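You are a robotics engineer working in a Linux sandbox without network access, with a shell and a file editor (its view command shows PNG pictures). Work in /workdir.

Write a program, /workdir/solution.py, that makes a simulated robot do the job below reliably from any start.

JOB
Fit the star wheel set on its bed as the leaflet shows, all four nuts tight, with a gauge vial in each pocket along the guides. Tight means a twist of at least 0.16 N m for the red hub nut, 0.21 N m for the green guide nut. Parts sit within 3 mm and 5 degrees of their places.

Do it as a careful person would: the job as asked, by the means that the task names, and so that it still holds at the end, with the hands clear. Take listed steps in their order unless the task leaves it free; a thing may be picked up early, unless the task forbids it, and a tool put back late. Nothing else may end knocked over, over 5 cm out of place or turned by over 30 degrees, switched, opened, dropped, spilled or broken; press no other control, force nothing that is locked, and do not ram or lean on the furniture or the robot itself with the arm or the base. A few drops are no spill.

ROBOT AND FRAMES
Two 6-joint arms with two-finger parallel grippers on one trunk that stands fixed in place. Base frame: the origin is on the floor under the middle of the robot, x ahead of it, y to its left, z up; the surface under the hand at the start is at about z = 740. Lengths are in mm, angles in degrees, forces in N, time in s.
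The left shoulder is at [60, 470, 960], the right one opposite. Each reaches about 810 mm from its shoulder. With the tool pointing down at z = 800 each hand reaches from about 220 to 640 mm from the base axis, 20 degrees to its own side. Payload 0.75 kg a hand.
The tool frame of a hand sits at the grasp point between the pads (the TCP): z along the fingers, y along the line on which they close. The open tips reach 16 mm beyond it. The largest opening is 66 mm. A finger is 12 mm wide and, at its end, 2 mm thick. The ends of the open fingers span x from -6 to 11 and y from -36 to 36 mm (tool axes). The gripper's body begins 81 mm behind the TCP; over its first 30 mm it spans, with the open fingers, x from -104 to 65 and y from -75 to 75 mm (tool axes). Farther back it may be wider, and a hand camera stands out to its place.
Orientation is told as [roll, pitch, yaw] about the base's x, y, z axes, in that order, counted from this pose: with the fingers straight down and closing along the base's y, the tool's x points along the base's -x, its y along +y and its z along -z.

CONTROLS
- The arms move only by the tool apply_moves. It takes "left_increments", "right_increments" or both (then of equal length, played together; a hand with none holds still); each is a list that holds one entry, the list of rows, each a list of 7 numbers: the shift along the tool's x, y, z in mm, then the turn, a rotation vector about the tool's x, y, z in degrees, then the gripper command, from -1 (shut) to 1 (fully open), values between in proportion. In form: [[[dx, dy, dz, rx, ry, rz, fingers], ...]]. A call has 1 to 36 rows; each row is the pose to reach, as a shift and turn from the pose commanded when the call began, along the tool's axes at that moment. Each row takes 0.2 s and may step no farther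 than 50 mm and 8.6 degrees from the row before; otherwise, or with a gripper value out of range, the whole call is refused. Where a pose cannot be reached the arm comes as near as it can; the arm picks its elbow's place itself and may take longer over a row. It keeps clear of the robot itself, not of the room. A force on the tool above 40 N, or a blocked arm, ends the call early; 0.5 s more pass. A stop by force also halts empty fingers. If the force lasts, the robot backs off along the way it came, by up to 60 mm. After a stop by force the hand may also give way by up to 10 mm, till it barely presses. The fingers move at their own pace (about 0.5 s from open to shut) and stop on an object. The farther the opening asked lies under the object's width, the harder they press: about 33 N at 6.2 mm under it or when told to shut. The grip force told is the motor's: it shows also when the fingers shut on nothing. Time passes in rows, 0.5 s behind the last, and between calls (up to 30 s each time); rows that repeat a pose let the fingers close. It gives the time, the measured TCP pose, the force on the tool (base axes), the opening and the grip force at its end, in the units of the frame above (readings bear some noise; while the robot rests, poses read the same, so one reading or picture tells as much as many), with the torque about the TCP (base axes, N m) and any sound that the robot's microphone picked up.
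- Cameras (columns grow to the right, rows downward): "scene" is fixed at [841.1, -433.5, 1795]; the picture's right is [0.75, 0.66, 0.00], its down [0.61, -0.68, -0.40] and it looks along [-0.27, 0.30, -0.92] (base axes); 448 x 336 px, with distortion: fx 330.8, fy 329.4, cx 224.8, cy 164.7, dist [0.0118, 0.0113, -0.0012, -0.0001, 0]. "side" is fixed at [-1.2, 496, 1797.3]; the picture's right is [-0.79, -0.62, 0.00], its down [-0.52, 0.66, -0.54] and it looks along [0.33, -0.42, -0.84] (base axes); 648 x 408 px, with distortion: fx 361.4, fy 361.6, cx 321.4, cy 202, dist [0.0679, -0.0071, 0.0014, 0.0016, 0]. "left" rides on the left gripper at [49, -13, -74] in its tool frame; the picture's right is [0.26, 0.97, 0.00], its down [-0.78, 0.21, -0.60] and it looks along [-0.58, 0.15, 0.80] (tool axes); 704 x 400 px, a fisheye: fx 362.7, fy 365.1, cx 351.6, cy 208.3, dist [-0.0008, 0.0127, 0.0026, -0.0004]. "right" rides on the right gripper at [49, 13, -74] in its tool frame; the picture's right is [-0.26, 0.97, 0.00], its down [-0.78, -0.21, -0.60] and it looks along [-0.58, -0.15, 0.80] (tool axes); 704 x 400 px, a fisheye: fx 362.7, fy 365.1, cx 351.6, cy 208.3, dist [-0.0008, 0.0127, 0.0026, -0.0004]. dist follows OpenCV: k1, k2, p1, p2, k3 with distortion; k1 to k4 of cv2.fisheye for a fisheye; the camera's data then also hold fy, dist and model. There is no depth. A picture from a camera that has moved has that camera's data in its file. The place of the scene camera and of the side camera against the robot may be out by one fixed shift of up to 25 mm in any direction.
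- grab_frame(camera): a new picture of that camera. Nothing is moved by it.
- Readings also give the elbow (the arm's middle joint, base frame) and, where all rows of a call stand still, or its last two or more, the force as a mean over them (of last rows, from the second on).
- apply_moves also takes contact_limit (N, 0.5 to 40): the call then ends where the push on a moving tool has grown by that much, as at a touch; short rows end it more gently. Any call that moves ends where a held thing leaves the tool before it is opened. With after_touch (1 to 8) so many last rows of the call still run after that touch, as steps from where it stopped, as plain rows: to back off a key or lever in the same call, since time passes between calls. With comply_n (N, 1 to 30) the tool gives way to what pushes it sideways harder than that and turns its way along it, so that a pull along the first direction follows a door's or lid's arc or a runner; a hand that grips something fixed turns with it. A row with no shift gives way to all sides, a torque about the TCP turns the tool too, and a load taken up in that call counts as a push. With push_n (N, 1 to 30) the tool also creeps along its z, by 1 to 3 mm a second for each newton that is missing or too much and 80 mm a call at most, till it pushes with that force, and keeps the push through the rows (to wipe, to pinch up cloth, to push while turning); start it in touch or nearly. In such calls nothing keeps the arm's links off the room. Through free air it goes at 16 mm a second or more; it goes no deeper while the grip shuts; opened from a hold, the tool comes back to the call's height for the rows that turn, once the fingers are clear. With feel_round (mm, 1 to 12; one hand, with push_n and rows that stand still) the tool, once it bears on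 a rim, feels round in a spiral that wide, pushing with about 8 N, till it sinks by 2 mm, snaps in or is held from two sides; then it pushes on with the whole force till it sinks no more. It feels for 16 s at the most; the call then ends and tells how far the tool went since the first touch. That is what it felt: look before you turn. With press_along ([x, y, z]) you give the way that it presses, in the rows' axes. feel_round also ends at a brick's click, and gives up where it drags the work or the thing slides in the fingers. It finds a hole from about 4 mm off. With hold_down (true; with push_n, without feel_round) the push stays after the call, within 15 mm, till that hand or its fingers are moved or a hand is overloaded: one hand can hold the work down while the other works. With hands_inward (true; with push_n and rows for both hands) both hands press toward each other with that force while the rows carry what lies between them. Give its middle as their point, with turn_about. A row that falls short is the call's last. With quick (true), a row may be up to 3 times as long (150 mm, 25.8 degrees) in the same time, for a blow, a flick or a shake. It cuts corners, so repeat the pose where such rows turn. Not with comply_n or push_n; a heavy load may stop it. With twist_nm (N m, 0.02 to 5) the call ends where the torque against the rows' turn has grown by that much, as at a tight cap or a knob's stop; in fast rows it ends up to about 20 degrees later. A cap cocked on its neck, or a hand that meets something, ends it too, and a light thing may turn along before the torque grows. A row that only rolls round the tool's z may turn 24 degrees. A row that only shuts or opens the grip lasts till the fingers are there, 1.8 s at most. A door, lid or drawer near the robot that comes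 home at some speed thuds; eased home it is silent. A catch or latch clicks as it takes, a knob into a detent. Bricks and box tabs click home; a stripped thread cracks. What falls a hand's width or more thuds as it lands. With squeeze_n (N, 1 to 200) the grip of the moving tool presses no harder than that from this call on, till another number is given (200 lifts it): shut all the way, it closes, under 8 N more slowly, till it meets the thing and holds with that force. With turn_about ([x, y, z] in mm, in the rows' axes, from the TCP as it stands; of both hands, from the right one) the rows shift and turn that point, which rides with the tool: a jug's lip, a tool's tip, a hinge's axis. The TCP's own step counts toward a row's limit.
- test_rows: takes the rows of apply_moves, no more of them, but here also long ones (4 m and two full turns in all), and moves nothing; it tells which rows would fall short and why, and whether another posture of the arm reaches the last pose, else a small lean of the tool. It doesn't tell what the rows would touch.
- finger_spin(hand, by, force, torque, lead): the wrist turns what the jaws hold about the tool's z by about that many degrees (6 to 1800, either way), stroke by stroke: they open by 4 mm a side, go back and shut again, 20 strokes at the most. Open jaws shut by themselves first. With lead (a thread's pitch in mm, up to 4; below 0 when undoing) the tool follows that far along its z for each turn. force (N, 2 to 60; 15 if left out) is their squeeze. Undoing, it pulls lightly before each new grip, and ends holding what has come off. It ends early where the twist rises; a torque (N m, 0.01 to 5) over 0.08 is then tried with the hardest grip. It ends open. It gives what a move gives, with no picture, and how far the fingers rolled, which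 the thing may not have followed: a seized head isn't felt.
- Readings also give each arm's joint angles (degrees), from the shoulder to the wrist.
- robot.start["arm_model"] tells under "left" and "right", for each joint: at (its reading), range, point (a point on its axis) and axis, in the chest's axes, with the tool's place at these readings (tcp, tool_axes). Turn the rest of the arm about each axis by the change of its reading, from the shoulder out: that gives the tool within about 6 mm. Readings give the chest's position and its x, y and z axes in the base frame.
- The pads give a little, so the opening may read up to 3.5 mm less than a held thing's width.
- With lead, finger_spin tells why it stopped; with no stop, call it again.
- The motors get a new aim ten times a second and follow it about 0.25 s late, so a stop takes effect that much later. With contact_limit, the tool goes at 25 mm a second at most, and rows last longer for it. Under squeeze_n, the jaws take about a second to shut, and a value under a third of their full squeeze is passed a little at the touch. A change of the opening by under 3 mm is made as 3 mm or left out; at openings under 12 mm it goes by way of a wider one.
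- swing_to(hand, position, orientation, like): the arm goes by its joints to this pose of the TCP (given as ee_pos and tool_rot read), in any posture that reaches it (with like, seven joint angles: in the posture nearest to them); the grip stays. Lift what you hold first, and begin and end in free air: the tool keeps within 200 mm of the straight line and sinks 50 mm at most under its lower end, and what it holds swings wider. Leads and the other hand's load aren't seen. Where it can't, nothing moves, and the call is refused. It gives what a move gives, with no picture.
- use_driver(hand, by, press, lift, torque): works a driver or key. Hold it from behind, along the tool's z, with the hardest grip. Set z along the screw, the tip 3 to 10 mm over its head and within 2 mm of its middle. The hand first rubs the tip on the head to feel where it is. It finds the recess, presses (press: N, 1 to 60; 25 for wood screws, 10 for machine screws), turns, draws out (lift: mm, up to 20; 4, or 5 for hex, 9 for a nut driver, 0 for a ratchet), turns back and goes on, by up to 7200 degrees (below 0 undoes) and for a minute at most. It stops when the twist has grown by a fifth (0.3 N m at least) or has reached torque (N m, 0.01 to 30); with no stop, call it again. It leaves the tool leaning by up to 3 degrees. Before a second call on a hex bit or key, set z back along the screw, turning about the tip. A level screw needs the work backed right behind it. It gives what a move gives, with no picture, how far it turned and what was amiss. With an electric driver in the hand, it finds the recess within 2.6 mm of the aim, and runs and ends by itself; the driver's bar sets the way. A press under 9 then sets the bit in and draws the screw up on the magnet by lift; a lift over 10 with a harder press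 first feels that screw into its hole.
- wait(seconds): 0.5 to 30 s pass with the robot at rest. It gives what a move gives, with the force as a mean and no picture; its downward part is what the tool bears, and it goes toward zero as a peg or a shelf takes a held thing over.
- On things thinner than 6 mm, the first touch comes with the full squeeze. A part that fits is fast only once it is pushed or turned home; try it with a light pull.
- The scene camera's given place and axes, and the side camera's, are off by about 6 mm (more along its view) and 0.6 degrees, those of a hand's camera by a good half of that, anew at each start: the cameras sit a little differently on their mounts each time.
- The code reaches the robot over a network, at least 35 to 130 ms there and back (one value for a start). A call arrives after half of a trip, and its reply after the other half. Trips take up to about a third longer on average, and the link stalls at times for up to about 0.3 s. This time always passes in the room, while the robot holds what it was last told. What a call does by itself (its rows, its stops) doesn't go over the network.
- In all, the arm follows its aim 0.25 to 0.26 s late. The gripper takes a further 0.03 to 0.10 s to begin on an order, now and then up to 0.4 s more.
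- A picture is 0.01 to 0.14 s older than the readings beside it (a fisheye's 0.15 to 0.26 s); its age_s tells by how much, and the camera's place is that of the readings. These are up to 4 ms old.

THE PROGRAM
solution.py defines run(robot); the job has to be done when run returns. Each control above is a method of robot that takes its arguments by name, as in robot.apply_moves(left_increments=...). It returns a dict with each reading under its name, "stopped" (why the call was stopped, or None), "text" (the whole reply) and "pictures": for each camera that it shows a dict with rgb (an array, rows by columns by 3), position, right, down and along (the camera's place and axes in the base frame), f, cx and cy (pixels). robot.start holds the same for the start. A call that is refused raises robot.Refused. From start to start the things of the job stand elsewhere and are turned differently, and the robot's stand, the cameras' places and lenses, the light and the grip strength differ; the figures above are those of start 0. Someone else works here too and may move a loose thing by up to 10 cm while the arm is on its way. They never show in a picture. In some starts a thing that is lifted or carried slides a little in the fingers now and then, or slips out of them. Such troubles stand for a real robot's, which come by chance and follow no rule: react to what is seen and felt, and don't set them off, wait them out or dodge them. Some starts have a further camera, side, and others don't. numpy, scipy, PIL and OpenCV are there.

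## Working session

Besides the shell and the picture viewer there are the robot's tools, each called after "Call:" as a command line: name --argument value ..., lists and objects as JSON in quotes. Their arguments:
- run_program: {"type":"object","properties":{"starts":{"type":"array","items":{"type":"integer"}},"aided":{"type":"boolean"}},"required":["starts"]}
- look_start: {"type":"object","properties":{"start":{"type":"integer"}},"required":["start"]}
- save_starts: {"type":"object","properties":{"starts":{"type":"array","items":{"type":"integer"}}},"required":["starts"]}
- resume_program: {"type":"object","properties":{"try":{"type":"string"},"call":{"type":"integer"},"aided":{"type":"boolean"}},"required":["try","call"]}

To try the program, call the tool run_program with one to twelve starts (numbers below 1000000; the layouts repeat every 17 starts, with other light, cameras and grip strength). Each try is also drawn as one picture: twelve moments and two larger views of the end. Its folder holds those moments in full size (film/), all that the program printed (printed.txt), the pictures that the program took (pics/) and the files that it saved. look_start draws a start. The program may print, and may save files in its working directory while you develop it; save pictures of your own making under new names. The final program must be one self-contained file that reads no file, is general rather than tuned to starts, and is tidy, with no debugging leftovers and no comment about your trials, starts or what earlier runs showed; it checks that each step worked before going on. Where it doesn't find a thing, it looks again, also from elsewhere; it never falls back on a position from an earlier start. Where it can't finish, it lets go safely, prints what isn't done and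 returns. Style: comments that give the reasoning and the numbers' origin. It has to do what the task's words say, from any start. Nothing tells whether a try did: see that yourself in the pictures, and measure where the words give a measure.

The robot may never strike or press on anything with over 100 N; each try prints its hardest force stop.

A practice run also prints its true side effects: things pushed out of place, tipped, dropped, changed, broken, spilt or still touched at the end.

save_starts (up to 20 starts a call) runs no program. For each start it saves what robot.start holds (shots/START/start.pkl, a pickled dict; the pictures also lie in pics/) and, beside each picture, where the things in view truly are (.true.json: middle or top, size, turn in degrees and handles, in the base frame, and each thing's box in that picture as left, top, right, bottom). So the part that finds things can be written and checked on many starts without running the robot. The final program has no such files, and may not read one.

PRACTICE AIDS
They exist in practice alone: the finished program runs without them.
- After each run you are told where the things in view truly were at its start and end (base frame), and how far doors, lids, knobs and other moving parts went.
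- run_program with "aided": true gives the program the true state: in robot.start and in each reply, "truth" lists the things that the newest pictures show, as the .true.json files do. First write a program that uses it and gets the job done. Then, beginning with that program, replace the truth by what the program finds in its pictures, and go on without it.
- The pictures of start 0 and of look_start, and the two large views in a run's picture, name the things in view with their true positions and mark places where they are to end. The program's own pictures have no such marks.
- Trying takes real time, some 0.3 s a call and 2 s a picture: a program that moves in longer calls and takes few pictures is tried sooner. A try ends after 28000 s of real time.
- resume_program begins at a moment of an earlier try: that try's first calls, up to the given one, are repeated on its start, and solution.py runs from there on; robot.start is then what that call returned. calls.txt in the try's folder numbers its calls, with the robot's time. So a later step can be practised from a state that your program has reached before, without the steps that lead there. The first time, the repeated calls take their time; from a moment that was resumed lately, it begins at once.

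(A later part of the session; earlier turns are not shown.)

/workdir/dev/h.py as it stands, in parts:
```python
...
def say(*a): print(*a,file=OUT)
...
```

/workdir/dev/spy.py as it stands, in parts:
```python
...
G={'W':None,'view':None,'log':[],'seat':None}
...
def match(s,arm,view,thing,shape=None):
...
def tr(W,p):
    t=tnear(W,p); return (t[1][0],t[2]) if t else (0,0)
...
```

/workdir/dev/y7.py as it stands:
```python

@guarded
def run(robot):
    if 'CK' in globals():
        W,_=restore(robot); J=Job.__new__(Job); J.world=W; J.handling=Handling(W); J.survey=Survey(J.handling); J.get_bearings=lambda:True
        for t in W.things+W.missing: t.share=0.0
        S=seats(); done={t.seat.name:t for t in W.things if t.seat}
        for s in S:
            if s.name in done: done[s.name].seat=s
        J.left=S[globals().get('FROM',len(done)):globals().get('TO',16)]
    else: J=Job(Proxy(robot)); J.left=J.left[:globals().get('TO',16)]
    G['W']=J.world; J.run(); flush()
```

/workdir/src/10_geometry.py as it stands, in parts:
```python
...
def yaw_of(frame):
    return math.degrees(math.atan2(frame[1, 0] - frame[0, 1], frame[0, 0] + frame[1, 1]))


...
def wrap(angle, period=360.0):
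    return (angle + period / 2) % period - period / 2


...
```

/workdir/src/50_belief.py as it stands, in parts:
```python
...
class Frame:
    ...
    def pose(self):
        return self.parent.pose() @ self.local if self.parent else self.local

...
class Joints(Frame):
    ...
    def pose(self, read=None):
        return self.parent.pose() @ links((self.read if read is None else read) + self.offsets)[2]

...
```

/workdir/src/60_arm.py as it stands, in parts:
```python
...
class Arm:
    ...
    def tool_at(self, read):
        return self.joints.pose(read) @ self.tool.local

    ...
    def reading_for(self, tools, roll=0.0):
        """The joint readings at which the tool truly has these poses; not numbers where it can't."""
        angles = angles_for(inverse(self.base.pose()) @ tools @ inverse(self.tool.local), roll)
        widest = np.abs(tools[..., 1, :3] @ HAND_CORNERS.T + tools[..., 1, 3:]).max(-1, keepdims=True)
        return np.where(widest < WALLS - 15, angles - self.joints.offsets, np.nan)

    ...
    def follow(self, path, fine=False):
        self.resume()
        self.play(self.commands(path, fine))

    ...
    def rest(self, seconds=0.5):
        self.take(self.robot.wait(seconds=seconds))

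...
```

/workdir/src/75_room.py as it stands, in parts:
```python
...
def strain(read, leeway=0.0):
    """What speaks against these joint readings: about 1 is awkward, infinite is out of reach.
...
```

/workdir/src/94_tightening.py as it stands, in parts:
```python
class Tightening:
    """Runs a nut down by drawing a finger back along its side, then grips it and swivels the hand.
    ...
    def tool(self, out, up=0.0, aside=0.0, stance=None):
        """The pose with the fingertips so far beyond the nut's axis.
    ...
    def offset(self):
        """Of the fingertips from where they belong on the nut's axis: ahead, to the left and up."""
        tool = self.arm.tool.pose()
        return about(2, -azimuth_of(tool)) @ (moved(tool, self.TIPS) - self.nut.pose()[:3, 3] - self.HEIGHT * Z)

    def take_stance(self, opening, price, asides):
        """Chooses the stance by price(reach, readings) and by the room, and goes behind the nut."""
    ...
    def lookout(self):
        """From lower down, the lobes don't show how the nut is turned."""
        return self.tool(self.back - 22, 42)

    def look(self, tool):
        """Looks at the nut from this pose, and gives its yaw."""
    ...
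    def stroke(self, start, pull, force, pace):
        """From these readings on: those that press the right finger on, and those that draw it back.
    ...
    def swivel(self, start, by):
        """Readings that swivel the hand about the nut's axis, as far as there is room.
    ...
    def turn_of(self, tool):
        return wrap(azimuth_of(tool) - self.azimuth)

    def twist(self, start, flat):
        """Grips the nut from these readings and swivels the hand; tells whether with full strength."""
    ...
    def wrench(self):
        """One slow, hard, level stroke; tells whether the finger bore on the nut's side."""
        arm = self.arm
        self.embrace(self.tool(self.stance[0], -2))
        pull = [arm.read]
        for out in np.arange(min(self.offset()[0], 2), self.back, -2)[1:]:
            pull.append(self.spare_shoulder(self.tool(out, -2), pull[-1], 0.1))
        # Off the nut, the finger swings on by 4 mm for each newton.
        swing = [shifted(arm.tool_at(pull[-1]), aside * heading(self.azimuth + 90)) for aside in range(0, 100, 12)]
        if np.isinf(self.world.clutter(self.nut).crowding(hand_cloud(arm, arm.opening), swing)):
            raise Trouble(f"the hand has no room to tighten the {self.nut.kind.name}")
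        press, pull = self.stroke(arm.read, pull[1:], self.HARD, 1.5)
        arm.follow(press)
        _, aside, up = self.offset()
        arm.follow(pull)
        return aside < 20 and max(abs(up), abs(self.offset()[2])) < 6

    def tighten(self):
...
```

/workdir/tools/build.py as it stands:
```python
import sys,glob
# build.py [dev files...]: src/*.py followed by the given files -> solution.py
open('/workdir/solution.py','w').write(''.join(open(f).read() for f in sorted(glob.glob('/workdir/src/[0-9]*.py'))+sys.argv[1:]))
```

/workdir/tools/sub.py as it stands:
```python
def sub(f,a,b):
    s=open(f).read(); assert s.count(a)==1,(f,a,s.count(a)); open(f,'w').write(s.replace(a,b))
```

```bash
cd /workdir && PYTHONPATH=tools python - <<'E'
from sub import sub
f='src/94_tightening.py'
sub(f,'''        press, pull = self.stroke(arm.read, pull[1:], self.HARD, 1.5)
        arm.follow(press)
        _, aside, up = self.offset()
        arm.follow(pull)
        return aside < 20 and max(abs(up), abs(self.offset()[2])) < 6
''','''        arm.follow(sum(self.stroke(arm.read, pull[1:], self.HARD, 1.5), []))
        return abs(self.offset()[2]) < 6
''')
E
cat > dev/n2.py <<'E'

FROM=8;TO=12
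_sg=Arm.set_grip
def _set_grip(s,o,**k):
    if o==0 and G.get('N'): k['squeeze_n']=G['N']
    _sg(s,o,**k)
    if o==0 and G.get('N'): s.rest(1.0); say('     grip',s.robot.last[s.side+'_gripper_force'],s.opening)
Arm.set_grip=_set_grip
def _tighten(self):
    def price(far, reads):
        return (0.1 * strain(reads).sum() - 0.3 * min(reads[0, 4], 28) - 0.15 * min(far, 8) - 1.2 * min(far, 1)
                if reads[:, 4].min() > 8 and far <= 9 else np.inf)
    self.take_stance(2 * self.radius + 5, price, (0,)); self.look(self.lookout())
    mid=self.stance[1]>52
    for N in [200]*9 if mid else (4,4,6,8,11,14,18,23,200,200,200,200):
        straight = self.arm.reading_for(self.tool(self.stance[0]))
        least, most = (self.turn_of(self.arm.tool_at(self.swivel(straight, by)[-1])) for by in (-32, 32))
        flat = (yaw_of(self.nut.pose()) - 30 - self.azimuth - least - (7 if mid else 14)) % 60 + least + (7 if mid else 14)
        G['N']=N
        if flat < most + 28: self.twist(self.swivel(straight, min(max(flat - 5, least + 16), most))[-1], flat)
        else: self.wrench()
        G['N']=None
        self.look(self.lookout()); say('LADDER',self.nut.kind.name,N,'flat %.0f'%flat,'off',wrap(tr(self.world,self.nut)[1]-G['y0']))
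Tightening.tighten=_tighten
E
python tools/build.py dev/h.py runs/044_start103/ck_on8_561.txt dev/spy.py dev/n2.py dev/y7.py
```

```text
(no output)
```

Call:
resume_program --try "044_start103" --call 561 --aided true

```text
start 103: the program ran to its end; ended at 2685 s after 919 calls; force stops 0; side effects: none; picture: runs/049_start103/film.png
truly, at the start (base frame, mm): shaft collar middle [330.0, -290.0, 746.0], turned 137.0 degrees; star wheel middle [684.0, -182.0, 751.0], turned -77.0 degrees; curved guide middle [564.0, 340.0, 745.0], turned -103.0 degrees; star wheel middle [659.0, -345.0, 751.0], turned 87.0 degrees; curved guide middle [720.0, 317.0, 745.0], turned -89.0 degrees; post spacer middle [465.0, -166.0, 746.0], turned -22.0 degrees; post spacer middle [396.0, -176.0, 746.0], turned -40.0 degrees; post spacer middle [531.0, -227.0, 746.0], turned -9.0 degrees; gauge vial middle [443.0, 139.0, 771.0], turned -119.0 degrees; gauge vial middle [528.0, -161.0, 771.0], turned -26.0 degrees; gauge vial middle [459.0, -94.0, 771.0], turned 80.0 degrees; gauge vial middle [404.0, -380.0, 771.0], turned -99.0 degrees; red hub nut middle [466.0, 20.0, 753.0], turned 56.0 degrees; green guide nut middle [325.0, 211.0, 753.0], turned -92.0 degrees; green guide nut middle [356.0, -52.0, 753.0], turned -117.0 degrees; green guide nut middle [372.0, 361.0, 753.0], turned 166.0 degrees
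truly, at the end (base frame, mm): star wheel middle [614.0, 30.0, 775.0], turned -90.0 degrees; curved guide middle [657.0, 30.0, 791.0], turned -90.0 degrees; star wheel middle [614.0, 30.0, 797.0], turned -180.0 degrees; curved guide middle [656.0, 29.0, 769.0], turned -90.0 degrees; post spacer middle [614.0, -57.0, 780.0], turned -51.0 degrees; post spacer middle [702.0, 30.0, 780.0], turned -37.0 degrees; post spacer middle [614.0, 117.0, 780.0], turned 55.0 degrees; gauge vial middle [443.0, 139.0, 771.0], turned -119.0 degrees; gauge vial middle [528.0, -161.0, 771.0], turned -26.0 degrees; gauge vial middle [459.0, -94.0, 771.0], turned 80.0 degrees; gauge vial middle [404.0, -380.0, 771.0], turned -99.0 degrees; red hub nut middle [614.0, 30.0, 821.0], turned 83.0 degrees; green guide nut middle [702.0, 30.0, 809.0], turned -64.0 degrees; green guide nut middle [614.0, 117.0, 809.0], turned -120.0 degrees; green guide nut middle [614.0, -58.0, 809.0], turned -24.0 degrees
```

```bash
cd /workdir && cat runs/049_start103/out.txt | grep -E "wrench|shut|  end|TROUB|TIGHT|LADD|grip|Error" | python -c "
import sys,re
b=''
for l in sys.stdin:
    l=l.strip(); m=re.match(r'(shut|end) \S+ \S+ \S+ (a\S+ ph\S+ y\S+ w\S+)',l)
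    if m: b+=' '+m[2]+' >'*(m[1]=='shut')
    elif l.startswith(('grip','wrench')): b+=' '+l[:52]
    else: print(l[:60],b); b=''
"
```

```text
TIGHT n563 green nut left stance (-9, 59) [-33.3 67.7 38.9 - 
TIGHT n665 green nut left stance (-3, 60) [-33.3 70.2 36.0 - 
LADDER green nut 200 flat 11 off 3.0  a2 ph11 y-22 w25.0 > grip 32.6 25.0 a-4 ph11 y-28 w25.0
LADDER green nut 200 flat 3 off -4.0  a2 ph5 y-28 w24.7 > grip 32.9 24.7 a-5 ph5 y-35 w24.7
LADDER green nut 200 flat 60 off -18.0  wrench False [-18.0 -2.4 -8.9] a-0 ph-14 y-49 w34.8 
LADDER green nut 200 flat 44 off -22.0  wrench False [-18.4 0.9 -9.3] a0 ph-19 y-53 w34.8 f-
LADDER green nut 200 flat 42 off -28.0  wrench False [-18.0 0.0 -8.9] a0 ph-25 y-59 w34.8 f3
LADDER green nut 200 flat 35 off -31.0  wrench False [-17.4 63.0 -12.0] a4 ph28 y-62 w32.9 f
LADDER green nut 200 flat 31 off -33.0  wrench False [-18.4 0.0 -9.1] a0 ph-30 y-64 w34.8 f-
LADDER green nut 200 flat 29 off -33.0  a2 ph28 y-64 w23.3 > grip 32.9 23.3 a2 ph28 y-64 w23.3
LADDER green nut 200 flat 30 off -34.0  wrench False [-18.9 -2.3 -10.1] a-0 ph30 y-65 w34.3 
TIGHTENED t1158 green nut short of stop -34 
TIGHT n787 green nut left stance (12, 42) [-31.3 47.2 70.4 - 
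TIGHT n854 green nut left stance (8, 38) [-31.3 48.5 67.1 -2 
LADDER green nut 4 flat -6 off -13.0  a-7 ph1 y-98 w25.4 > grip 2.3 25.4 a-22 ph13 y-102 w27.4
LADDER green nut 4 flat 51 off -13.0  wrench True [-18.5 0.7 -4.1] a0 ph-10 y-102 w35.5 f-
LADDER green nut 6 flat 51 off -13.0  wrench True [-18.0 -1.1 -3.7] a-0 ph-10 y-102 w35.3 
LADDER green nut 8 flat 50 off -13.0  a24 ph26 y-102 w29.0 > grip 7.7 29.0 a24 ph26 y-102 w29.0
LADDER green nut 11 flat 50 off -14.0  a23 ph27 y-102 w28.8 > grip 8.8 28.8 a-3 ph-8 y-103 w26.6
LADDER green nut 14 flat 50 off -14.0  a23 ph26 y-103 w28.8 > grip 12.3 28.8 a-3 ph-8 y-103 w26.4
LADDER green nut 18 flat 51 off -16.0  a25 ph24 y-103 w28.8 > grip 15.7 28.8 a-1 ph-12 y-105 w27.1
LADDER green nut 23 flat 45 off -16.0  a24 ph23 y-105 w28.3 > grip 20.6 28.3 a24 ph23 y-105 w28.3
LADDER green nut 200 flat 45 off -24.0  a24 ph23 y-105 w28.3 > grip 33.1 28.3 a-1 ph-19 y-113 w28.1
LADDER green nut 200 flat 40 off -24.0  a24 ph15 y-113 w27.4 > grip 32.6 27.4 a24 ph15 y-113 w27.4
LADDER green nut 200 flat 39 off -28.0  a22 ph17 y-113 w27.6 > grip 33.1 27.6 a-3 ph-22 y-117 w28.1
LADDER green nut 200 flat 34 off -31.0  a25 ph11 y-117 w26.4 > grip 33.4 26.4 a0 ph-28 y-120 w28.3
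TIGHTENED t1626 green nut short of stop -31 
TIGHT n1032 green nut right stance (12, 36) [36.9 57.2 47.6  
TIGHT n1099 green nut right stance (8, 40) [36.9 54.3 56.4 - 
LADDER green nut 4 flat 29 off -11.0  a24 ph7 y7 w26.6 > grip 6.2 26.6 a-2 ph-29 y6 w29.3
LADDER green nut 4 flat 29 off -11.0  a24 ph6 y6 w26.6 > grip 3.4 26.6 a-2 ph-28 y6 w29.3
LADDER green nut 6 flat 28 off -13.0  a24 ph6 y6 w26.4 > grip 4.1 26.4 a-2 ph29 y4 w29.0
LADDER green nut 8 flat 25 off -17.0  a21 ph7 y4 w26.4 > grip 8.0 26.4 a-5 ph29 y0 w29.0
LADDER green nut 11 flat 21 off -18.0  a16 ph7 y0 w26.6 > grip 8.2 26.6 a-9 ph-29 y-1 w28.8
LADDER green nut 14 flat 21 off -21.0  a16 ph7 y-1 w26.2 > grip 12.2 26.2 a-9 ph29 y-4 w28.8
LADDER green nut 18 flat 19 off -28.0  a14 ph6 y-4 w25.9 > grip 15.9 25.9 a-11 ph24 y-11 w28.3
LADDER green nut 23 flat 10 off -31.0  a6 ph7 y-11 w25.9 > grip 19.5 25.9 a-19 ph29 y-14 w28.3
LADDER green nut 200 flat 9 off -38.0  a4 ph6 y-14 w25.4 > grip 33.3 25.4 a-20 ph23 y-21 w27.8
LADDER green nut 200 flat 4 off -39.0  a-1 ph3 y-21 w25.2 > grip 32.6 25.2 a-22 ph24 y-22 w27.8
LADDER green nut 200 flat 2 off -40.0  a-2 ph4 y-22 w25.2 > grip 32.8 25.2 a-23 ph23 y-23 w27.6
LADDER green nut 200 flat 0 off -41.0  a-4 ph5 y-23 w25.2 > grip 32.5 25.4 a-22 ph22 y-24 w27.6
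TIGHTENED t2138 green nut short of stop -41 
TIGHT n1272 red nut left stance (12, 49) [-37.3 54.8 56.5 -2 
TIGHT n1351 red nut left stance (8, 44) [-37.3 56.6 51.6 -2. 
LADDER red nut 4 flat 1 off 0.0  a-4 ph5 y83 w38.4 > grip 3.7 38.4 a-21 ph22 y83 w42.2
LADDER red nut 4 flat 2 off 0.0  a-3 ph5 y83 w38.2 > grip 3.7 38.2 a-21 ph22 y83 w42.2
LADDER red nut 6 flat 1 off 0.0  a-4 ph5 y83 w38.2 > grip 8.1 38.2 a-21 ph22 y83 w42.2
LADDER red nut 8 flat 2 off 0.0  a-3 ph5 y83 w37.9 > grip 5.6 37.9 a-21 ph22 y83 w42.2
LADDER red nut 11 flat 1 off 0.0  a-4 ph5 y83 w37.9 > grip 8.8 37.9 a-20 ph22 y83 w42.0
LADDER red nut 14 flat 1 off 0.0  a-4 ph5 y83 w37.7 > grip 12.7 37.7 a-21 ph22 y83 w41.8
LADDER red nut 18 flat 1 off 0.0  a-3 ph5 y83 w37.7 > grip 15.7 37.7 a-19 ph20 y83 w41.5
LADDER red nut 23 flat 2 off 0.0  a-3 ph4 y83 w37.2 > grip 21.1 37.2 a-20 ph21 y83 w41.3
LADDER red nut 200 flat 1 off 0.0  a-3 ph5 y83 w37.2 > grip 32.7 37.2 a-19 ph20 y83 w41.0
LADDER red nut 200 flat 1 off 0.0  a-3 ph5 y83 w37.2 > grip 33.2 37.2 a-19 ph20 y83 w41.3
LADDER red nut 200 flat 1 off 0.0  a-4 ph5 y83 w37.2 > grip 32.9 37.2 a-19 ph20 y83 w41.0
LADDER red nut 200 flat 1 off 0.0  a-4 ph5 y83 w37.2 > grip 33.4 37.2 a-20 ph21 y83 w41.3
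TIGHTENED t2676 red nut short of stop 0 
```

```bash
cd /workdir && for d in 045_start1 045_start44 045_start2 045_start59 045_start55; do echo $d; grep -E "^  L[01]" runs/$d/out.txt | sed -E 's/.*\(([0-9]+)\.0, (-?[0-9]+)\.0\) h (\S+).*/\1:\2:\3/' | tr '\n' ' '; echo; done; echo red; grep -E "^  L[01]" runs/049_start103/out.txt | sed -E 's/.*\(([0-9]+)\.0, (-?[0-9]+)\.0\) h (\S+).*/\1:\2:\3/' | tr '\n' ' '; ls start0 start0/pics view | head -60
```

```text
045_start1
803:-94:7.5 803:-94:7.7 803:-94:7.5 803:-110:7.4 803:-130:7.3 803:-171:7.3 803:85:6.9 802:-108:6.2 802:67:5.6 801:-103:5.0 800:73:4.4 800:-105:3.6 799:73:3.0 798:-111:2.4 798:67:1.9 797:-112:1.1 797:66:0.5 796:-71:0.0 796:-73:-0.0 796:-73:0.1 796:-73:0.1 796:-78:0.1 796:-84:0.1 796:-89:0.0 796:-94:0.0 796:-94:0.0 796:-94:0.0 796:-94:0.1 796:-94:0.1 796:-94:0.0 796:-94:0.0 796:-94:0.0 796:-94:-0.0 
045_start44
803:-95:7.7 803:-95:7.7 803:-95:7.6 803:-118:7.4 803:-167:7.3 803:94:7.0 802:-32:6.6 802:158:5.9 801:-26:5.3 801:-147:4.9 800:95:4.5 800:-81:3.9 799:154:3.4 799:-16:2.8 799:-88:2.6 798:103:2.0 797:-26:1.5 797:153:0.9 796:-24:0.3 796:-73:0.1 796:-74:0.1 796:-74:0.2 796:-84:0.2 796:-93:0.3 796:-95:0.3 796:-95:0.3 796:-95:0.2 796:-95:0.2 796:-95:0.2 796:-95:0.2 796:-95:0.2 796:-95:0.2 
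045_start2
803:58:7.7 803:58:7.7 803:58:7.5 803:-56:7.1 802:121:6.4 802:-87:5.7 801:91:5.1 800:-86:4.4 800:96:3.8 799:-85:3.2 799:96:2.6 798:-90:1.9 797:93:1.3 797:-92:0.6 796:95:0.0 796:77:-0.1 796:75:-0.1 796:75:-0.0 796:75:0.0 796:74:0.0 796:74:0.1 796:73:0.0 796:70:0.0 796:66:0.0 796:61:-0.0 796:58:-0.0 796:58:-0.0 
045_start59
803:-90:7.6 803:-90:7.7 803:-90:7.5 803:172:7.3 803:-18:6.6 802:154:6.0 801:-32:5.4 801:144:4.7 800:-34:4.0 799:148:3.4 799:-33:2.8 798:148:2.1 798:-31:1.6 797:146:0.9 796:-33:0.2 796:-115:-0.0 796:-116:-0.2 796:-116:-0.1 796:-112:-0.0 796:-112:0.0 796:-111:0.1 796:-114:0.0 796:-120:-0.0 796:-123:-0.0 796:-123:-0.1 796:-123:-0.1 796:-123:-0.1 
045_start55
803:25:7.5 803:34:7.7 803:40:7.7 803:41:7.7 803:57:7.7 803:57:7.7 803:57:7.6 803:9:7.3 803:-49:7.0 803:-138:6.8 802:80:6.4 802:-41:5.9 801:152:5.4 801:-38:4.8 800:136:4.0 799:-42:3.3 799:140:2.8 798:-38:2.2 798:156:1.6 797:-41:1.0 796:141:0.2 796:59:-0.1 796:59:-0.0 796:59:-0.0 796:51:-0.0 796:43:-0.0 796:39:-0.0 796:39:-0.0 796:39:-0.0 796:39:-0.0 796:39:-0.0 796:39:-0.0 796:39:-0.1 796:39:-0.1 796:39:-0.1 
red
803:-31:7.7 803:-31:7.7 803:-31:7.6 803:-32:7.6 803:-46:7.6 803:133:6.9 802:-42:6.3 802:-171:5.8 801:19:5.3 801:-115:4.9 800:80:4.3 800:-48:3.9 799:128:3.1 798:-52:2.7 798:134:1.4 797:16:1.3 797:-106:0.8 797:138:0.6 796:71:0.1 796:-19:0.0 796:-22:-0.1 796:-22:0.1 796:-28:0.1 796:-35:0.2 796:-49:0.2 796:-53:0.2 796:-59:0.2 796:-62:0.2 796:-64:0.2 796:-64:0.2 796:-65:0.3 803:-89:7.7 803:-89:7.7 803:122:7.2 802:-71:6.6 802:76:5.9 801:160:5.0 800:-82:4.1 799:28:3.2 798:140:2.4 797:-140:1.3 796:28:0.7 796:-94:0.2 796:-98:0.2 796:-98:0.3 796:-98:0.3 796:-102:0.3 796:-102:0.4 796:-102:0.4 796:-102:0.4 796:-103:0.4 796:-103:0.4 796:-105:0.4 796:-105:0.4 796:-113:0.4 796:-113:0.4 796:-117:0.4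 796:-120:0.4 803:17:7.5 803:17:7.6 803:-163:7.0 802:-4:6.4 801:161:5.8 801:-30:5.1 800:89:4.2 799:-115:3.5 798:16:2.7 798:95:1.7 797:-149:0.8 796:18:0.2 796:11:0.2 796:7:0.2 796:7:0.2 796:6:0.2 796:6:0.3 796:4:0.3 796:0:0.3 796:-1:0.3 796:-4:0.3 796:-11:0.3 796:-14:0.3 796:-21:0.3 796:-22:0.3 796:-23:0.3 796:-24:0.3 816:83:7.8 816:83:7.9 816:-59:7.4 815:101:6.8 814:-93:6.1 814:86:5.4 813:-96:4.8 812:85:4.2 812:-95:3.6 811:85:3.0 810:-95:2.3 810:85:1.7 809:-96:1.0 809:104:0.5 808:83:0.4 808:83:0.4 808:83:0.4 808:83:0.4 808:83:0.4 808:83:0.4 808:83:0.4 808:83:0.4 808:83:0.4 808:83:0.4 808:83:0.4 808:83:0.4 808:83:0.4 808:83:0.4 808:83:0.4 start0:
pics

start0/pics:
000_left.json
000_left.png
000_right.json
000_right.png
000_scene.json
000_scene.png
000_side.json
000_side.png

view:
a.png
b.png
dry.txt
g0.png
g3.png
sheet.png
```

```bash
cd /workdir; wc -l src/*; cat src/94_tightening.py; cat tools/build.py
```

```text
    16 src/00_head.py
   101 src/10_geometry.py
   109 src/20_shapes.py
   193 src/30_vision.py
    85 src/40_parts.py
    66 src/45_kinematics.py
    88 src/50_belief.py
   248 src/60_arm.py
   150 src/70_world.py
    81 src/75_room.py
   206 src/80_plans.py
    18 src/85_seats.py
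   175 src/90_handling.py
   213 src/91_survey.py
   119 src/92_threading.py
   227 src/94_tightening.py
   167 src/98_job.py
  2262 total


class Tightening:
    """Runs a nut down by drawing a finger back along its side, then grips it and swivels the hand.

    No wrist gets over the bed to spin a nut; at the middle post the fingertips just reach its axis.
    A stance is how far beyond that axis the fingertips go, and the hand's lean there.
    """

    GAP = 5.0  # between the nut and each finger as they pass it
    HEIGHT = 19.5  # of the fingertips on the nut, whose lobes stand from 10 to 23 mm
    RUN = 7.5  # a nut goes down by six turns of 1.25 mm
    WAIST = 2700.0  # N mm for each degree that the waist is held back, by the force readings
    HARD = 21.0  # N; the waist gives no more
    TIPS = np.array([FINGER[-1, 1], 0, FINGER[-1, 0]])  # between the leaning fingers' foremost corners

    def __init__(self, handling, nut, seat):
        self.handling, self.world, self.nut = handling, handling.world, nut
        self.radius, self.bottom = nut.kind.radius, seat.place[2, 3] - self.RUN
        self.back = -self.radius - 3.5
        self.arm = self.world.nearest_arm(nut.pose()[:3, 3])
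        self.azimuth = self.arm.azimuth_to(nut.pose()[:3, 3])
        self.stance = None

    def height(self):
        """How far the nut has yet to go down."""
        return self.nut.local[2, 3] - self.bottom

    def tool(self, out, up=0.0, aside=0.0, stance=None):
        """The pose with the fingertips so far beyond the nut's axis.

        Drawn back, the hand stands steeper, which lifts its camera over the next post.
        """
        far, lean = stance or self.stance
        spot = self.nut.pose()[:3, 3] + about(2, self.azimuth) @ (out, aside, self.HEIGHT + up)
        return tool_for(self.TIPS, spot, self.azimuth, np.interp(out, (self.back, far), (lean - 7, lean)))

    def offset(self):
        """Of the fingertips from where they belong on the nut's axis: ahead, to the left and up."""
        tool = self.arm.tool.pose()
        return about(2, -azimuth_of(tool)) @ (moved(tool, self.TIPS) - self.nut.pose()[:3, 3] - self.HEIGHT * Z)

    def take_stance(self, opening, price, asides):
        """Chooses the stance by price(reach, readings) and by the room, and goes behind the nut."""
        arm, down = self.arm, -max(self.height(), 0)
        clutter, cloud = self.world.clutter(self.nut), hand_cloud(arm, opening)
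        stances = [(far, lean) for far in range(-11, 13) for lean in range(36, 68)]
        costs = [price(stance[0], arm.reading_for(np.array([self.tool(out, down, 0, stance) for out in (stance[0], self.back)])))
                 for stance in stances]
        self.stance, least = None, np.inf
        for cost, stance in sorted(zip(costs, stances)):
            if cost < least:
                spots = [(stance[0], 0), (stance[0], 6)] + [(self.back, aside) for aside in asides]
                cost += clutter.crowding(cloud, [self.tool(out, down, aside, stance) for out, aside in spots])
                if cost < least:
                    self.stance, least = stance, cost
        if not self.stance:
            raise Trouble(f"no hand gets at the {self.nut.kind.name}")
        if length(self.offset()) > 80:
            self.handling.clear_for(arm)
            self.handling.travel(arm, self.lookout())
        arm.set_grip(opening)

    def lookout(self):
        """From lower down, the lobes don't show how the nut is turned."""
        return self.tool(self.back - 22, 42)

    def look(self, tool):
        """Looks at the nut from this pose, and gives its yaw."""
        for _ in range(3):
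            self.arm.glide(tool, step=8)
            view = self.arm.look()
            for thing in self.world.stack():
                if thing is not self.nut:
                    self.world.observe(self.arm, view, thing)
            if self.world.observe_turned(self.arm, view, self.nut, 0.45):
                return yaw_of(self.nut.local)
            self.nut.doubt((0.2, 0.2, 1, 0.2, 0.2, 0))
            tool = shifted(tool, 6 * Z)
        self.nut.seat = None
        raise Trouble(f"the {self.nut.kind.name} is not seen on its stud")

    def stroke(self, start, pull, force, pace):
        """From these readings on: those that press the right finger on, and those that draw it back.

        The waist is soft: aimed beyond the nut, it presses the finger on with a steady force.
        """
        lever = length((self.nut.pose() - self.arm.shoulder)[:2, 3])
        bias = np.eye(6)[0] * (force * lever / self.WAIST + math.degrees(self.GAP / lever))
        return (spaced([start, start + bias, start + bias], pace),
                [*(pull + bias), *spaced([pull[-1] + bias, pull[-1] + bias, pull[-1]], 1.5)])

    def rub(self, force, dip):
        """Three strokes; each turns the nut by one of its six faces."""
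        out = self.arm.path(self.tool(self.stance[0], dip), step=7)
        pull = self.arm.path(self.tool(self.back, -dip), step=5, start=out[-1])
        self.arm.follow(sum(self.stroke(out[-1], pull, force, 0.3 if dip else 1.5), out) * 3)

    def run_down(self):
        def price(far, reads):
            # The shoulder may stick 1.5 degrees short of its end.
            return 0.3 * strain(reads + 1.5 * np.eye(6)[1]).sum() - 0.8 * far if reads[:, 4].min() > 8 else np.inf

        self.take_stance(2 * (self.radius + self.GAP), price, (0, 18, 35))
        self.look(self.lookout())
        self.look(self.tool(self.back))
        heights, force = [np.inf, np.inf, self.height()], 3.0
        while len(heights) < 45:
            # Until its thread has caught, a nut is easily flicked off: it is stroked softly and downward.
            self.rub(force, dip=1.5 * (force < 8))
            self.nut.doubt((0, 0, 0.7, 0, 0, 0))
            self.look(self.tool(self.back))
            heights.append(self.height())
            # Six strokes should have been good for 1.25 mm.
            if force < 8:
                force = min(force + 1.7, 8)
            elif heights[-3] - heights[-1] < 0.45:
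                if heights[-1] < 1.3:
                    return
                force = min(force + 1.5, 12.5)
        raise Trouble(f"the {self.nut.kind.name} does not run down")

    def swivel(self, start, by):
        """Readings that swivel the hand about the nut's axis, as far as there is room.

        The shoulder stays, since it moves in jerks; the forearm rolls, up to 66 degrees.
        """
        arm, path = self.arm, [start]
        clutter, (points, margins) = self.world.clutter(self.nut), hand_cloud(arm, arm.opening)
        tool = arm.tool_at(start)
        centre = np.r_[self.nut.pose()[:2, 3], moved(tool, self.TIPS)[2]]
        pivot = moved(inverse(tool), centre) * (1, 0, 1)
        for angle in np.linspace(0, by, 1 + round(2 * abs(by)))[1:]:
            goal = tool_for(pivot, moved(tool, pivot), azimuth_of(tool) + angle, 180 - tilt_of(arm.tool_at(path[-1])))
            read = arm.solve(goal, path[-1], pivot, sideways=0.1, upward=0.2, lean=30, swivel=0.5, shoulder=0.002)
            before, after = ((clutter.distance(moved(arm.tool_at(each), points)) / margins).min() for each in (path[-1], read))
            if abs(read[3]) > 66 or after < min(before, 1.2):
                break
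            path.append(np.r_[read[0], start[1], read[2:]])
        return spaced([start, *path[3:-1:3], path[-1]], (3, 2, 3, 9, 7, 9))

    def spare_shoulder(self, goal, seed, sideways):
        """The readings that bring the fingertips to their goal by the other joints."""
        return self.arm.solve(goal, seed, self.TIPS, sideways, upward=0.1, lean=0.3 / sideways ** 2, swivel=0.5, shoulder=0.002)

    def embrace(self, goal):
        """Puts the open fingers on both sides of the nut, even if the shoulder sticks."""
        arm = self.arm
        arm.glide(self.tool(self.back), step=8)
        arm.glide(goal, step=5)
        for _ in range(4):
            if abs(self.offset()[2]) < 1.5:
                break
            arm.follow([self.spare_shoulder(goal, arm.read, 1)], fine=True)

    def turn_of(self, tool):
        return wrap(azimuth_of(tool) - self.azimuth)

    def twist(self, start, flat):
        """Grips the nut from these readings and swivels the hand; tells whether with full strength."""
        arm, opening, sound = self.arm, self.arm.grip, False
        self.embrace(arm.tool_at(start))
        ahead, _, up = self.offset()
        # Fingertips that are far short of the axis are squeezed off the nut.
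        if ahead > -5.5 and abs(up) < 3:
            # A deep grip does not need the full squeeze.
            arm.set_grip(0, squeeze_n=200 if ahead < 4 else 320 / self.radius)
            first = self.turn_of(arm.tool.pose())
            if arm.opening > self.nut.kind.width - 1.2:
                arm.follow(self.swivel(arm.read, -26))
            last = self.turn_of(arm.tool.pose())
            # The hand has to turn by some degrees before the pads' give is taken up.
            sound = arm.opening > self.nut.kind.width - 1.2 and last < min(first, flat) - 5.5 and first > flat - 21
            self.nut.local = self.nut.local @ upright(0, 0, 0, (last - first) / 2)
            arm.set_grip(opening)
        arm.glide(self.tool(self.back), step=6)
        return sound

    def wrench(self):
        """One slow, hard, level stroke; tells whether the finger bore on the nut's side."""
        arm = self.arm
        self.embrace(self.tool(self.stance[0], -2))
        pull = [arm.read]
        for out in np.arange(min(self.offset()[0], 2), self.back, -2)[1:]:
            pull.append(self.spare_shoulder(self.tool(out, -2), pull[-1], 0.1))
        # Off the nut, the finger swings on by 4 mm for each newton.
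        swing = [shifted(arm.tool_at(pull[-1]), aside * heading(self.azimuth + 90)) for aside in range(0, 100, 12)]
        if np.isinf(self.world.clutter(self.nut).crowding(hand_cloud(arm, arm.opening), swing)):
            raise Trouble(f"the hand has no room to tighten the {self.nut.kind.name}")
        arm.follow(sum(self.stroke(arm.read, pull[1:], self.HARD, 1.5), []))
        return abs(self.offset()[2]) < 6

    def tighten(self):
        """Over its last 25 degrees a nut takes up to 0.3 N m, and then it stands fast.

        The pads lie flat on it when they point 30 degrees off a lobe.  Short of that they squeeze
        it backward.  From 5 to 21 degrees past it they give over 0.4 N m, since the nut cannot lag
        without parting them.  Where the hand cannot swivel so, one finger has to do.
        """
        def price(far, reads):
            # The wrist's bend gives the swivel its range.
            return (0.1 * strain(reads).sum() - 0.3 * min(reads[0, 4], 28) - 0.15 * min(far, 8) - 1.2 * min(far, 1)
                    if reads[:, 4].min() > 8 and far <= 9 else np.inf)

        self.take_stance(2 * self.radius + 5, price, (0,))
        mark, withstood = self.look(self.lookout()), 0
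        for _ in range(30):
            straight = self.arm.reading_for(self.tool(self.stance[0]))
            least, most = (self.turn_of(self.arm.tool_at(self.swivel(straight, by)[-1])) for by in (-28, 26))
            flat = (yaw_of(self.nut.pose()) - 30 - self.azimuth - least - 7) % 60 + least + 7
            if flat < most + 28:
                withstood += 3 * self.twist(self.swivel(straight, min(max(flat - 5, least + 16), most))[-1], flat)
            else:
                withstood += self.wrench()
            yaw = self.look(self.lookout())
            # A sighting may be off by 2 degrees.
            if abs(wrap(yaw - mark, 60)) > 3:
                mark, withstood = yaw, 0
            # A stroke that turns it by a whole face does not show, but it has less than six to go.
            if withstood >= 6:
                return
        raise Trouble(f"the {self.nut.kind.name} does not get tight")

    def run(self):
        self.run_down()
        self.tighten()
        self.handling.rise(self.arm)
import sys,glob
# build.py [dev files...]: src/*.py followed by the given files -> solution.py
open('/workdir/solution.py','w').write(''.join(open(f).read() for f in sorted(glob.glob('/workdir/src/[0-9]*.py'))+sys.argv[1:]))
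```

```bash
cd /workdir; cat src/92_threading.py; cat src/98_job.py; cat src/00_head.py
```

```text
SEATED = np.array([0.4, 0.4, 0.4, 0.3, 0.3, 2.0])  # the holes have half a millimetre of play


class Threading:
    """Lowers a held part on to its seat, and lets go of it.

    The holes have a millimetre of play and the arm is no better than that, so the part is
    pressed down lightly and rubbed about until it sinks.
    """

    # From, to (in mm outward from the shoulder) and half the width of each search.
    SEARCHES = ((-1.8, 3, 1.8), (-3.5, 4, 2.2), (-5, 5, 3), (-5, 5, 3))

    def __init__(self, handling, route, seat):
        self.handling, self.seat, self.part = handling, seat, route.part
        self.arm, _, self.way = route.goal.best(route.hold)
        self.release = self.way[2, 3]
        self.holes = POSTS if seat.kind.name == "guide" else [0 * Z]
        self.taken = self.hold = self.part.local  # how the part sat in the fingers at first, and as steered by
        self.witnesses = []

    def place(self):
        return self.handling.world.bed.pose() @ self.seat.place

    def goal(self, height, out=0.0, aside=0.0, twist=0.0):
        """The tool's pose for the part at this height over its seat, and this much beside it."""
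        place = self.place() @ upright(0, 0, height - self.release, twist) @ self.way
        return shifted(place @ inverse(self.hold), about(2, self.arm.azimuth_to(place[:3, 3])) @ (out, aside, 0))

    def height(self, hold=None):
        """Of the part's highest hole over its seat."""
        part = self.part.pose() if hold is None else self.arm.tool.pose() @ hold
        return moved(inverse(self.place()) @ part, self.holes)[:, 2].max()

    def look(self, give):
        """A push bends the arm and shifts the part in the fingers by about give mm."""
        self.arm.tool.doubt(give * np.array([1, 0.5, 0.5, 0.1, 0.2, 0.1]))
        seen = self.handling.see_held(self.arm, give, self.handling.world.stack(), self.witnesses)
        if seen is False or tilt_of(inverse(self.taken) @ self.part.local) > 20:
            raise Trouble(f"{self.seat.name} has shifted in the fingers")
        # A guide that bears on a post's top tips; steering it level would only tip it further.
        if len(self.holes) == 1 or not -5.5 < self.height() - self.seat.entry < 2:
            self.hold = self.part.local

    def weave(self, height, out, width):
        """Rubs the part to both sides and 0.8 mm outward, the arm aiming at this height.

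        The wrist gives way outward under the push, and the shoulder moves smoothly only while
        it keeps its direction: so the search runs that way.  A guide's holes want a twist too.
        """
        path = [self.arm.read]
        for k in range(1, 7):
            at = out + 0.8 * k / 6
            twist = 0.6 * width * heading(170 * at)[1] if len(self.holes) > 1 else 0
            path.append(self.arm.solve(self.goal(height, at, width * heading(60 * k)[1], twist), path[-1]))
            path[-1][1] = max(path[-1][1], path[-2][1])
        self.arm.follow(path[1:], fine=True)

    def has_sunk(self, out):
        """Lying on a stud's top, a part reads up to 3 mm too low, or more if it tips in the fingers."""
        entry = self.seat.entry
        if self.height(self.hold) > entry - 3.5:
            return False
        self.look(0.7)
        if entry - 5.5 < self.height() < entry - 2:
            self.arm.glide(self.goal(entry - 9, min(out, 0)), step=2, fine=True)
            self.look(0.7)
        return self.height() <= entry - 5.5

    def enter(self):
        arm, entry = self.arm, self.seat.entry
        for first, last, width in self.SEARCHES:
            arm.glide(self.goal(entry + 10, first))
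            self.look(0.3)
            # 5 mm too low, the arm presses with about 6 N.
            arm.glide(self.goal(entry + 2, first), self.goal(entry - 5, first), step=2, fine=True)
            for out in np.arange(first, last, 0.8):
                if self.has_sunk(out):
                    return
                self.weave(entry - 5, out, width)
            if self.has_sunk(last):
                return
            arm.glide(shifted(arm.tool.pose(), 14 * Z), step=4)
            self.look(0.7)
        raise Trouble(f"{self.seat.name} does not go on")

    def lower(self):
        """Now the stud guides the part.  Friction would wedge it if it bore outward on the stud."""
        for _ in range(7):
            start = self.height()
            if start < self.release + 3:
                return
            aim = max(self.release - 1.5, start - 18)
            self.arm.glide(self.goal(aim, -0.7), step=3, fine=True)
            self.look(0.4)
            if self.height() > aim + 4.5:
                for out in (-2.4, -1.6, -0.8, 0):
                    self.weave(self.height() - 5, out, 1.5)
                self.look(0.7)

    def run(self):
        handling, arm, part = self.handling, self.arm, self.part
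        handling.go_over(arm, self.goal(self.release), self.place() @ self.way)
        self.look(1.0)
        # Leaning far, a hand's camera sees a small part edge on, and can't tell how far out it is.
        if part.kind.name in ("spacer", "green nut") and tilt_of(self.goal(0)) < 135:
            tools = [between(self.goal(self.release), arm.tool.pose(), share) for share in np.linspace(0, 1, 5)]
            self.witnesses = [other for other in handling.world.arms if other is not arm and not other.held
                              and handling.watch(other, moved(self.place(), self.seat.entry * Z), arm, tools)]
        self.enter()
        self.lower()
        if self.height() > self.seat.entry - 2:
            raise Trouble(f"{self.seat.name} has come off again")
        yaw = yaw_of(inverse(self.place()) @ part.pose())
        if part.kind.name in ("guide", "wheel"):
            yaw -= wrap(yaw, part.kind.period)
        handling.let_go(arm, handling.world.bed, self.place() @ upright(0, 0, 0, yaw), SEATED)


# ---------------------------------------------------------------------------------------------
# The job.
# ---------------------------------------------------------------------------------------------

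class Job:
    TRIES = 9  # for each seat

    def __init__(self, robot):
        self.world = World(robot)
        self.handling = Handling(self.world)
        self.survey = Survey(self.handling)
        self.left = seats()

    def get_bearings(self):
        world = self.world
        for arm in world.arms:
            world.find_fingers(arm, View(world.robot.start["pictures"][arm.side]))
        for _ in range(3):
            with reported():
                self.survey.find_bed()
                self.survey.search()
                world.mark_area()
                return True
        return False

    def plan(self, seat, whim):
        """The best route of any part for a seat.  One that sticks above the seat has to come off first."""
        parts = [part for part in self.world.things if part.kind is seat.kind and not part.seat]
        routes = [Route(self.world, part, seat, whim) for part in [part for part in parts if part.parent] or parts]
        routes = [route for route in routes if route.target]
        if not routes:
            raise Trouble(f"no hand gets a {seat.kind.name} there" if parts else f"no {seat.kind.name} is found")
        return min(routes, key=lambda route: route.cost)

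    def fetch(self, seat, whim):
        """Gets a part into a hand that can take it straight to a seat, and gives that route."""
        world = self.world
        for _ in range(6):
            route = self.plan(seat, whim)
            if route.origin:
                if route.part in world.loose():
                    self.survey.check_on(route.origin.best(route.hold)[0], route.part)
                    route = self.plan(seat, whim)
                self.handling.take(route)
                route = self.plan(seat, whim)
            if route.target is route.goal and not route.part.is_upset():
                return route
            self.handling.relay(route)
        raise Trouble(f"no hand gets a {seat.kind.name} there")

    def inspect(self, part, seat, heights):
        """Looks for a part at these heights over a seat, from up to three sides; gives its height or None."""
        world, place = self.world, self.world.bed.pose() @ seat.place
        arm = min(world.arms, key=lambda arm: length((arm.tool.pose() - place)[:3, 3]))
        yaws = (0, 20, -20) if part.kind.period == 60 else (0,)
        part.stir((0, 0, 1.5, 0, 0, 8 * (len(yaws) > 1)))
        for swivel in (0, 25, -25):
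            self.handling.face(arm, place[:3, 3], 130, swivel=swivel)
            view = arm.look()
            for thing in world.stack():
                if thing is not part:
                    world.observe(arm, view, thing)
            if world.observe(arm, view, part, 0.5, [upright(0, 0, height, yaw) for height in heights for yaw in yaws]):
                return part.local[2, 3] - seat.place[2, 3]
        return None

    def check_seat(self, part, seat):
        """Sees whether a part that was left over a seat is on it, sticks above it, or has fallen off."""
        def set_on_seat():
            self.world.enter(part, bed, bed.pose() @ seat.place @ upright(0, 0, 0, yaw_of(part.local)), SEATED)

        bed = self.world.bed
        height = self.inspect(part, seat, (0, 4))
        if height is None or height > 2:
            set_on_seat()
            height = self.inspect(part, seat, np.arange(-8 * ("nut" in part.kind.name), seat.entry, 4))
        if height is None:
            self.world.lose(part)
            raise Trouble(f"{seat.name} is not seen on its seat")
        if height > (4.5 if "nut" in part.kind.name else 2.5):
            raise Trouble(f"{seat.name} sticks {height:.0f} mm above its seat")
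        if height > -2.5:  # only a nut that is partly run down lies lower
            set_on_seat()
        part.seat = seat

    def free_hands(self, seat):
        """After a trouble: lifts the hands clear, and puts back what one of them holds."""
        world = self.world
        for arm in world.arms:
            arm.rest()
            part, place = arm.held, world.bed.pose() @ seat.place
            if part and arm.holds():
                with reported():
                    self.handling.rise(arm)
            if part and (not arm.holds() or part.pose()[2, 3] < CLEAR - 25):
                # It has slipped out or is wedged.  Over its seat it may well slide down by itself.
                if length((part.pose() - place)[:2, 3]) < 10:
                    self.handling.let_go(arm, world.bed, place, SEATED)
                else:
                    self.handling.let_go(arm, None, part.pose(), RESTING)
                    world.lose(part)
            elif part and part.source is not None:
                self.handling.set_down(arm, lambda: part.source)
            elif not part:
                if arm.grip == 0:
                    arm.set_grip(min(arm.opening + GAPE, OPEN))
                self.handling.rise(arm)

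    def fill(self, seat, whim):
        world = self.world
        for part in list(world.things):
            if part.parent is world.bed and not part.seat:
                with reported():
                    self.check_seat(part, seat)
        part = next((part for part in world.things if part.seat is seat), None)
        if not part:
            self.survey.search(again=all(part.seat or part.kind is not seat.kind for part in world.things))
            route = self.fetch(seat, whim)
            part = route.part
            Threading(self.handling, route, seat).run()
            self.check_seat(part, seat)
        if "nut" in part.kind.name:
            Tightening(self.handling, part, seat).run()

    def complete(self, seat):
        for tries in range(self.TRIES):
            with reported():
                if tries:
                    self.free_hands(seat)
                self.fill(seat, whim=max(0, tries - 1))
                return True
        return False

    def review(self):
        """Looks the whole set over from both sides; gives the seats whose parts are not seen on them."""
        world = self.world
        # The other parts are shut in by now, and largely hidden.
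        unseen = {part for part in world.stack() if part.kind.name in ("vial", "red nut", "green nut")}
        for swivel in (0, 30, -30):
            for arm in world.arms:
                if unseen:
                    self.handling.face(arm, moved(world.bed.pose(), 30 * X + 30 * Z), 150, 30, swivel)
                    view = arm.look()
                    unseen -= {thing for thing in world.stack() if world.observe(arm, view, thing, 0.4)}
        return [part.seat for part in world.things if part in unseen]

    def run(self):
        if self.get_bearings():
            while self.left and self.complete(self.left[0]):
                self.left.pop(0)
        if not self.left:
            with reported():
                for seat in self.review():
                    print(f"{seat.name} was fitted, but is not seen at the last look")
        else:
            print("not done:", ", ".join(seat.name for seat in self.left))
            with reported():
                self.free_hands(self.left[0])
        for arm in self.world.arms:
            with reported():
                self.handling.park(arm)


def run(robot):
    Job(robot).run()
"""Fits the star wheel set on its bed."""
import math
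from collections import namedtuple
from contextlib import contextmanager
from functools import cached_property
from itertools import product

import cv2
import numpy as np
from scipy.linalg import eigh
from scipy.ndimage import maximum_filter1d
from scipy.optimize import lsq_linear
from scipy.spatial import KDTree
from scipy.spatial.transform import Rotation
```

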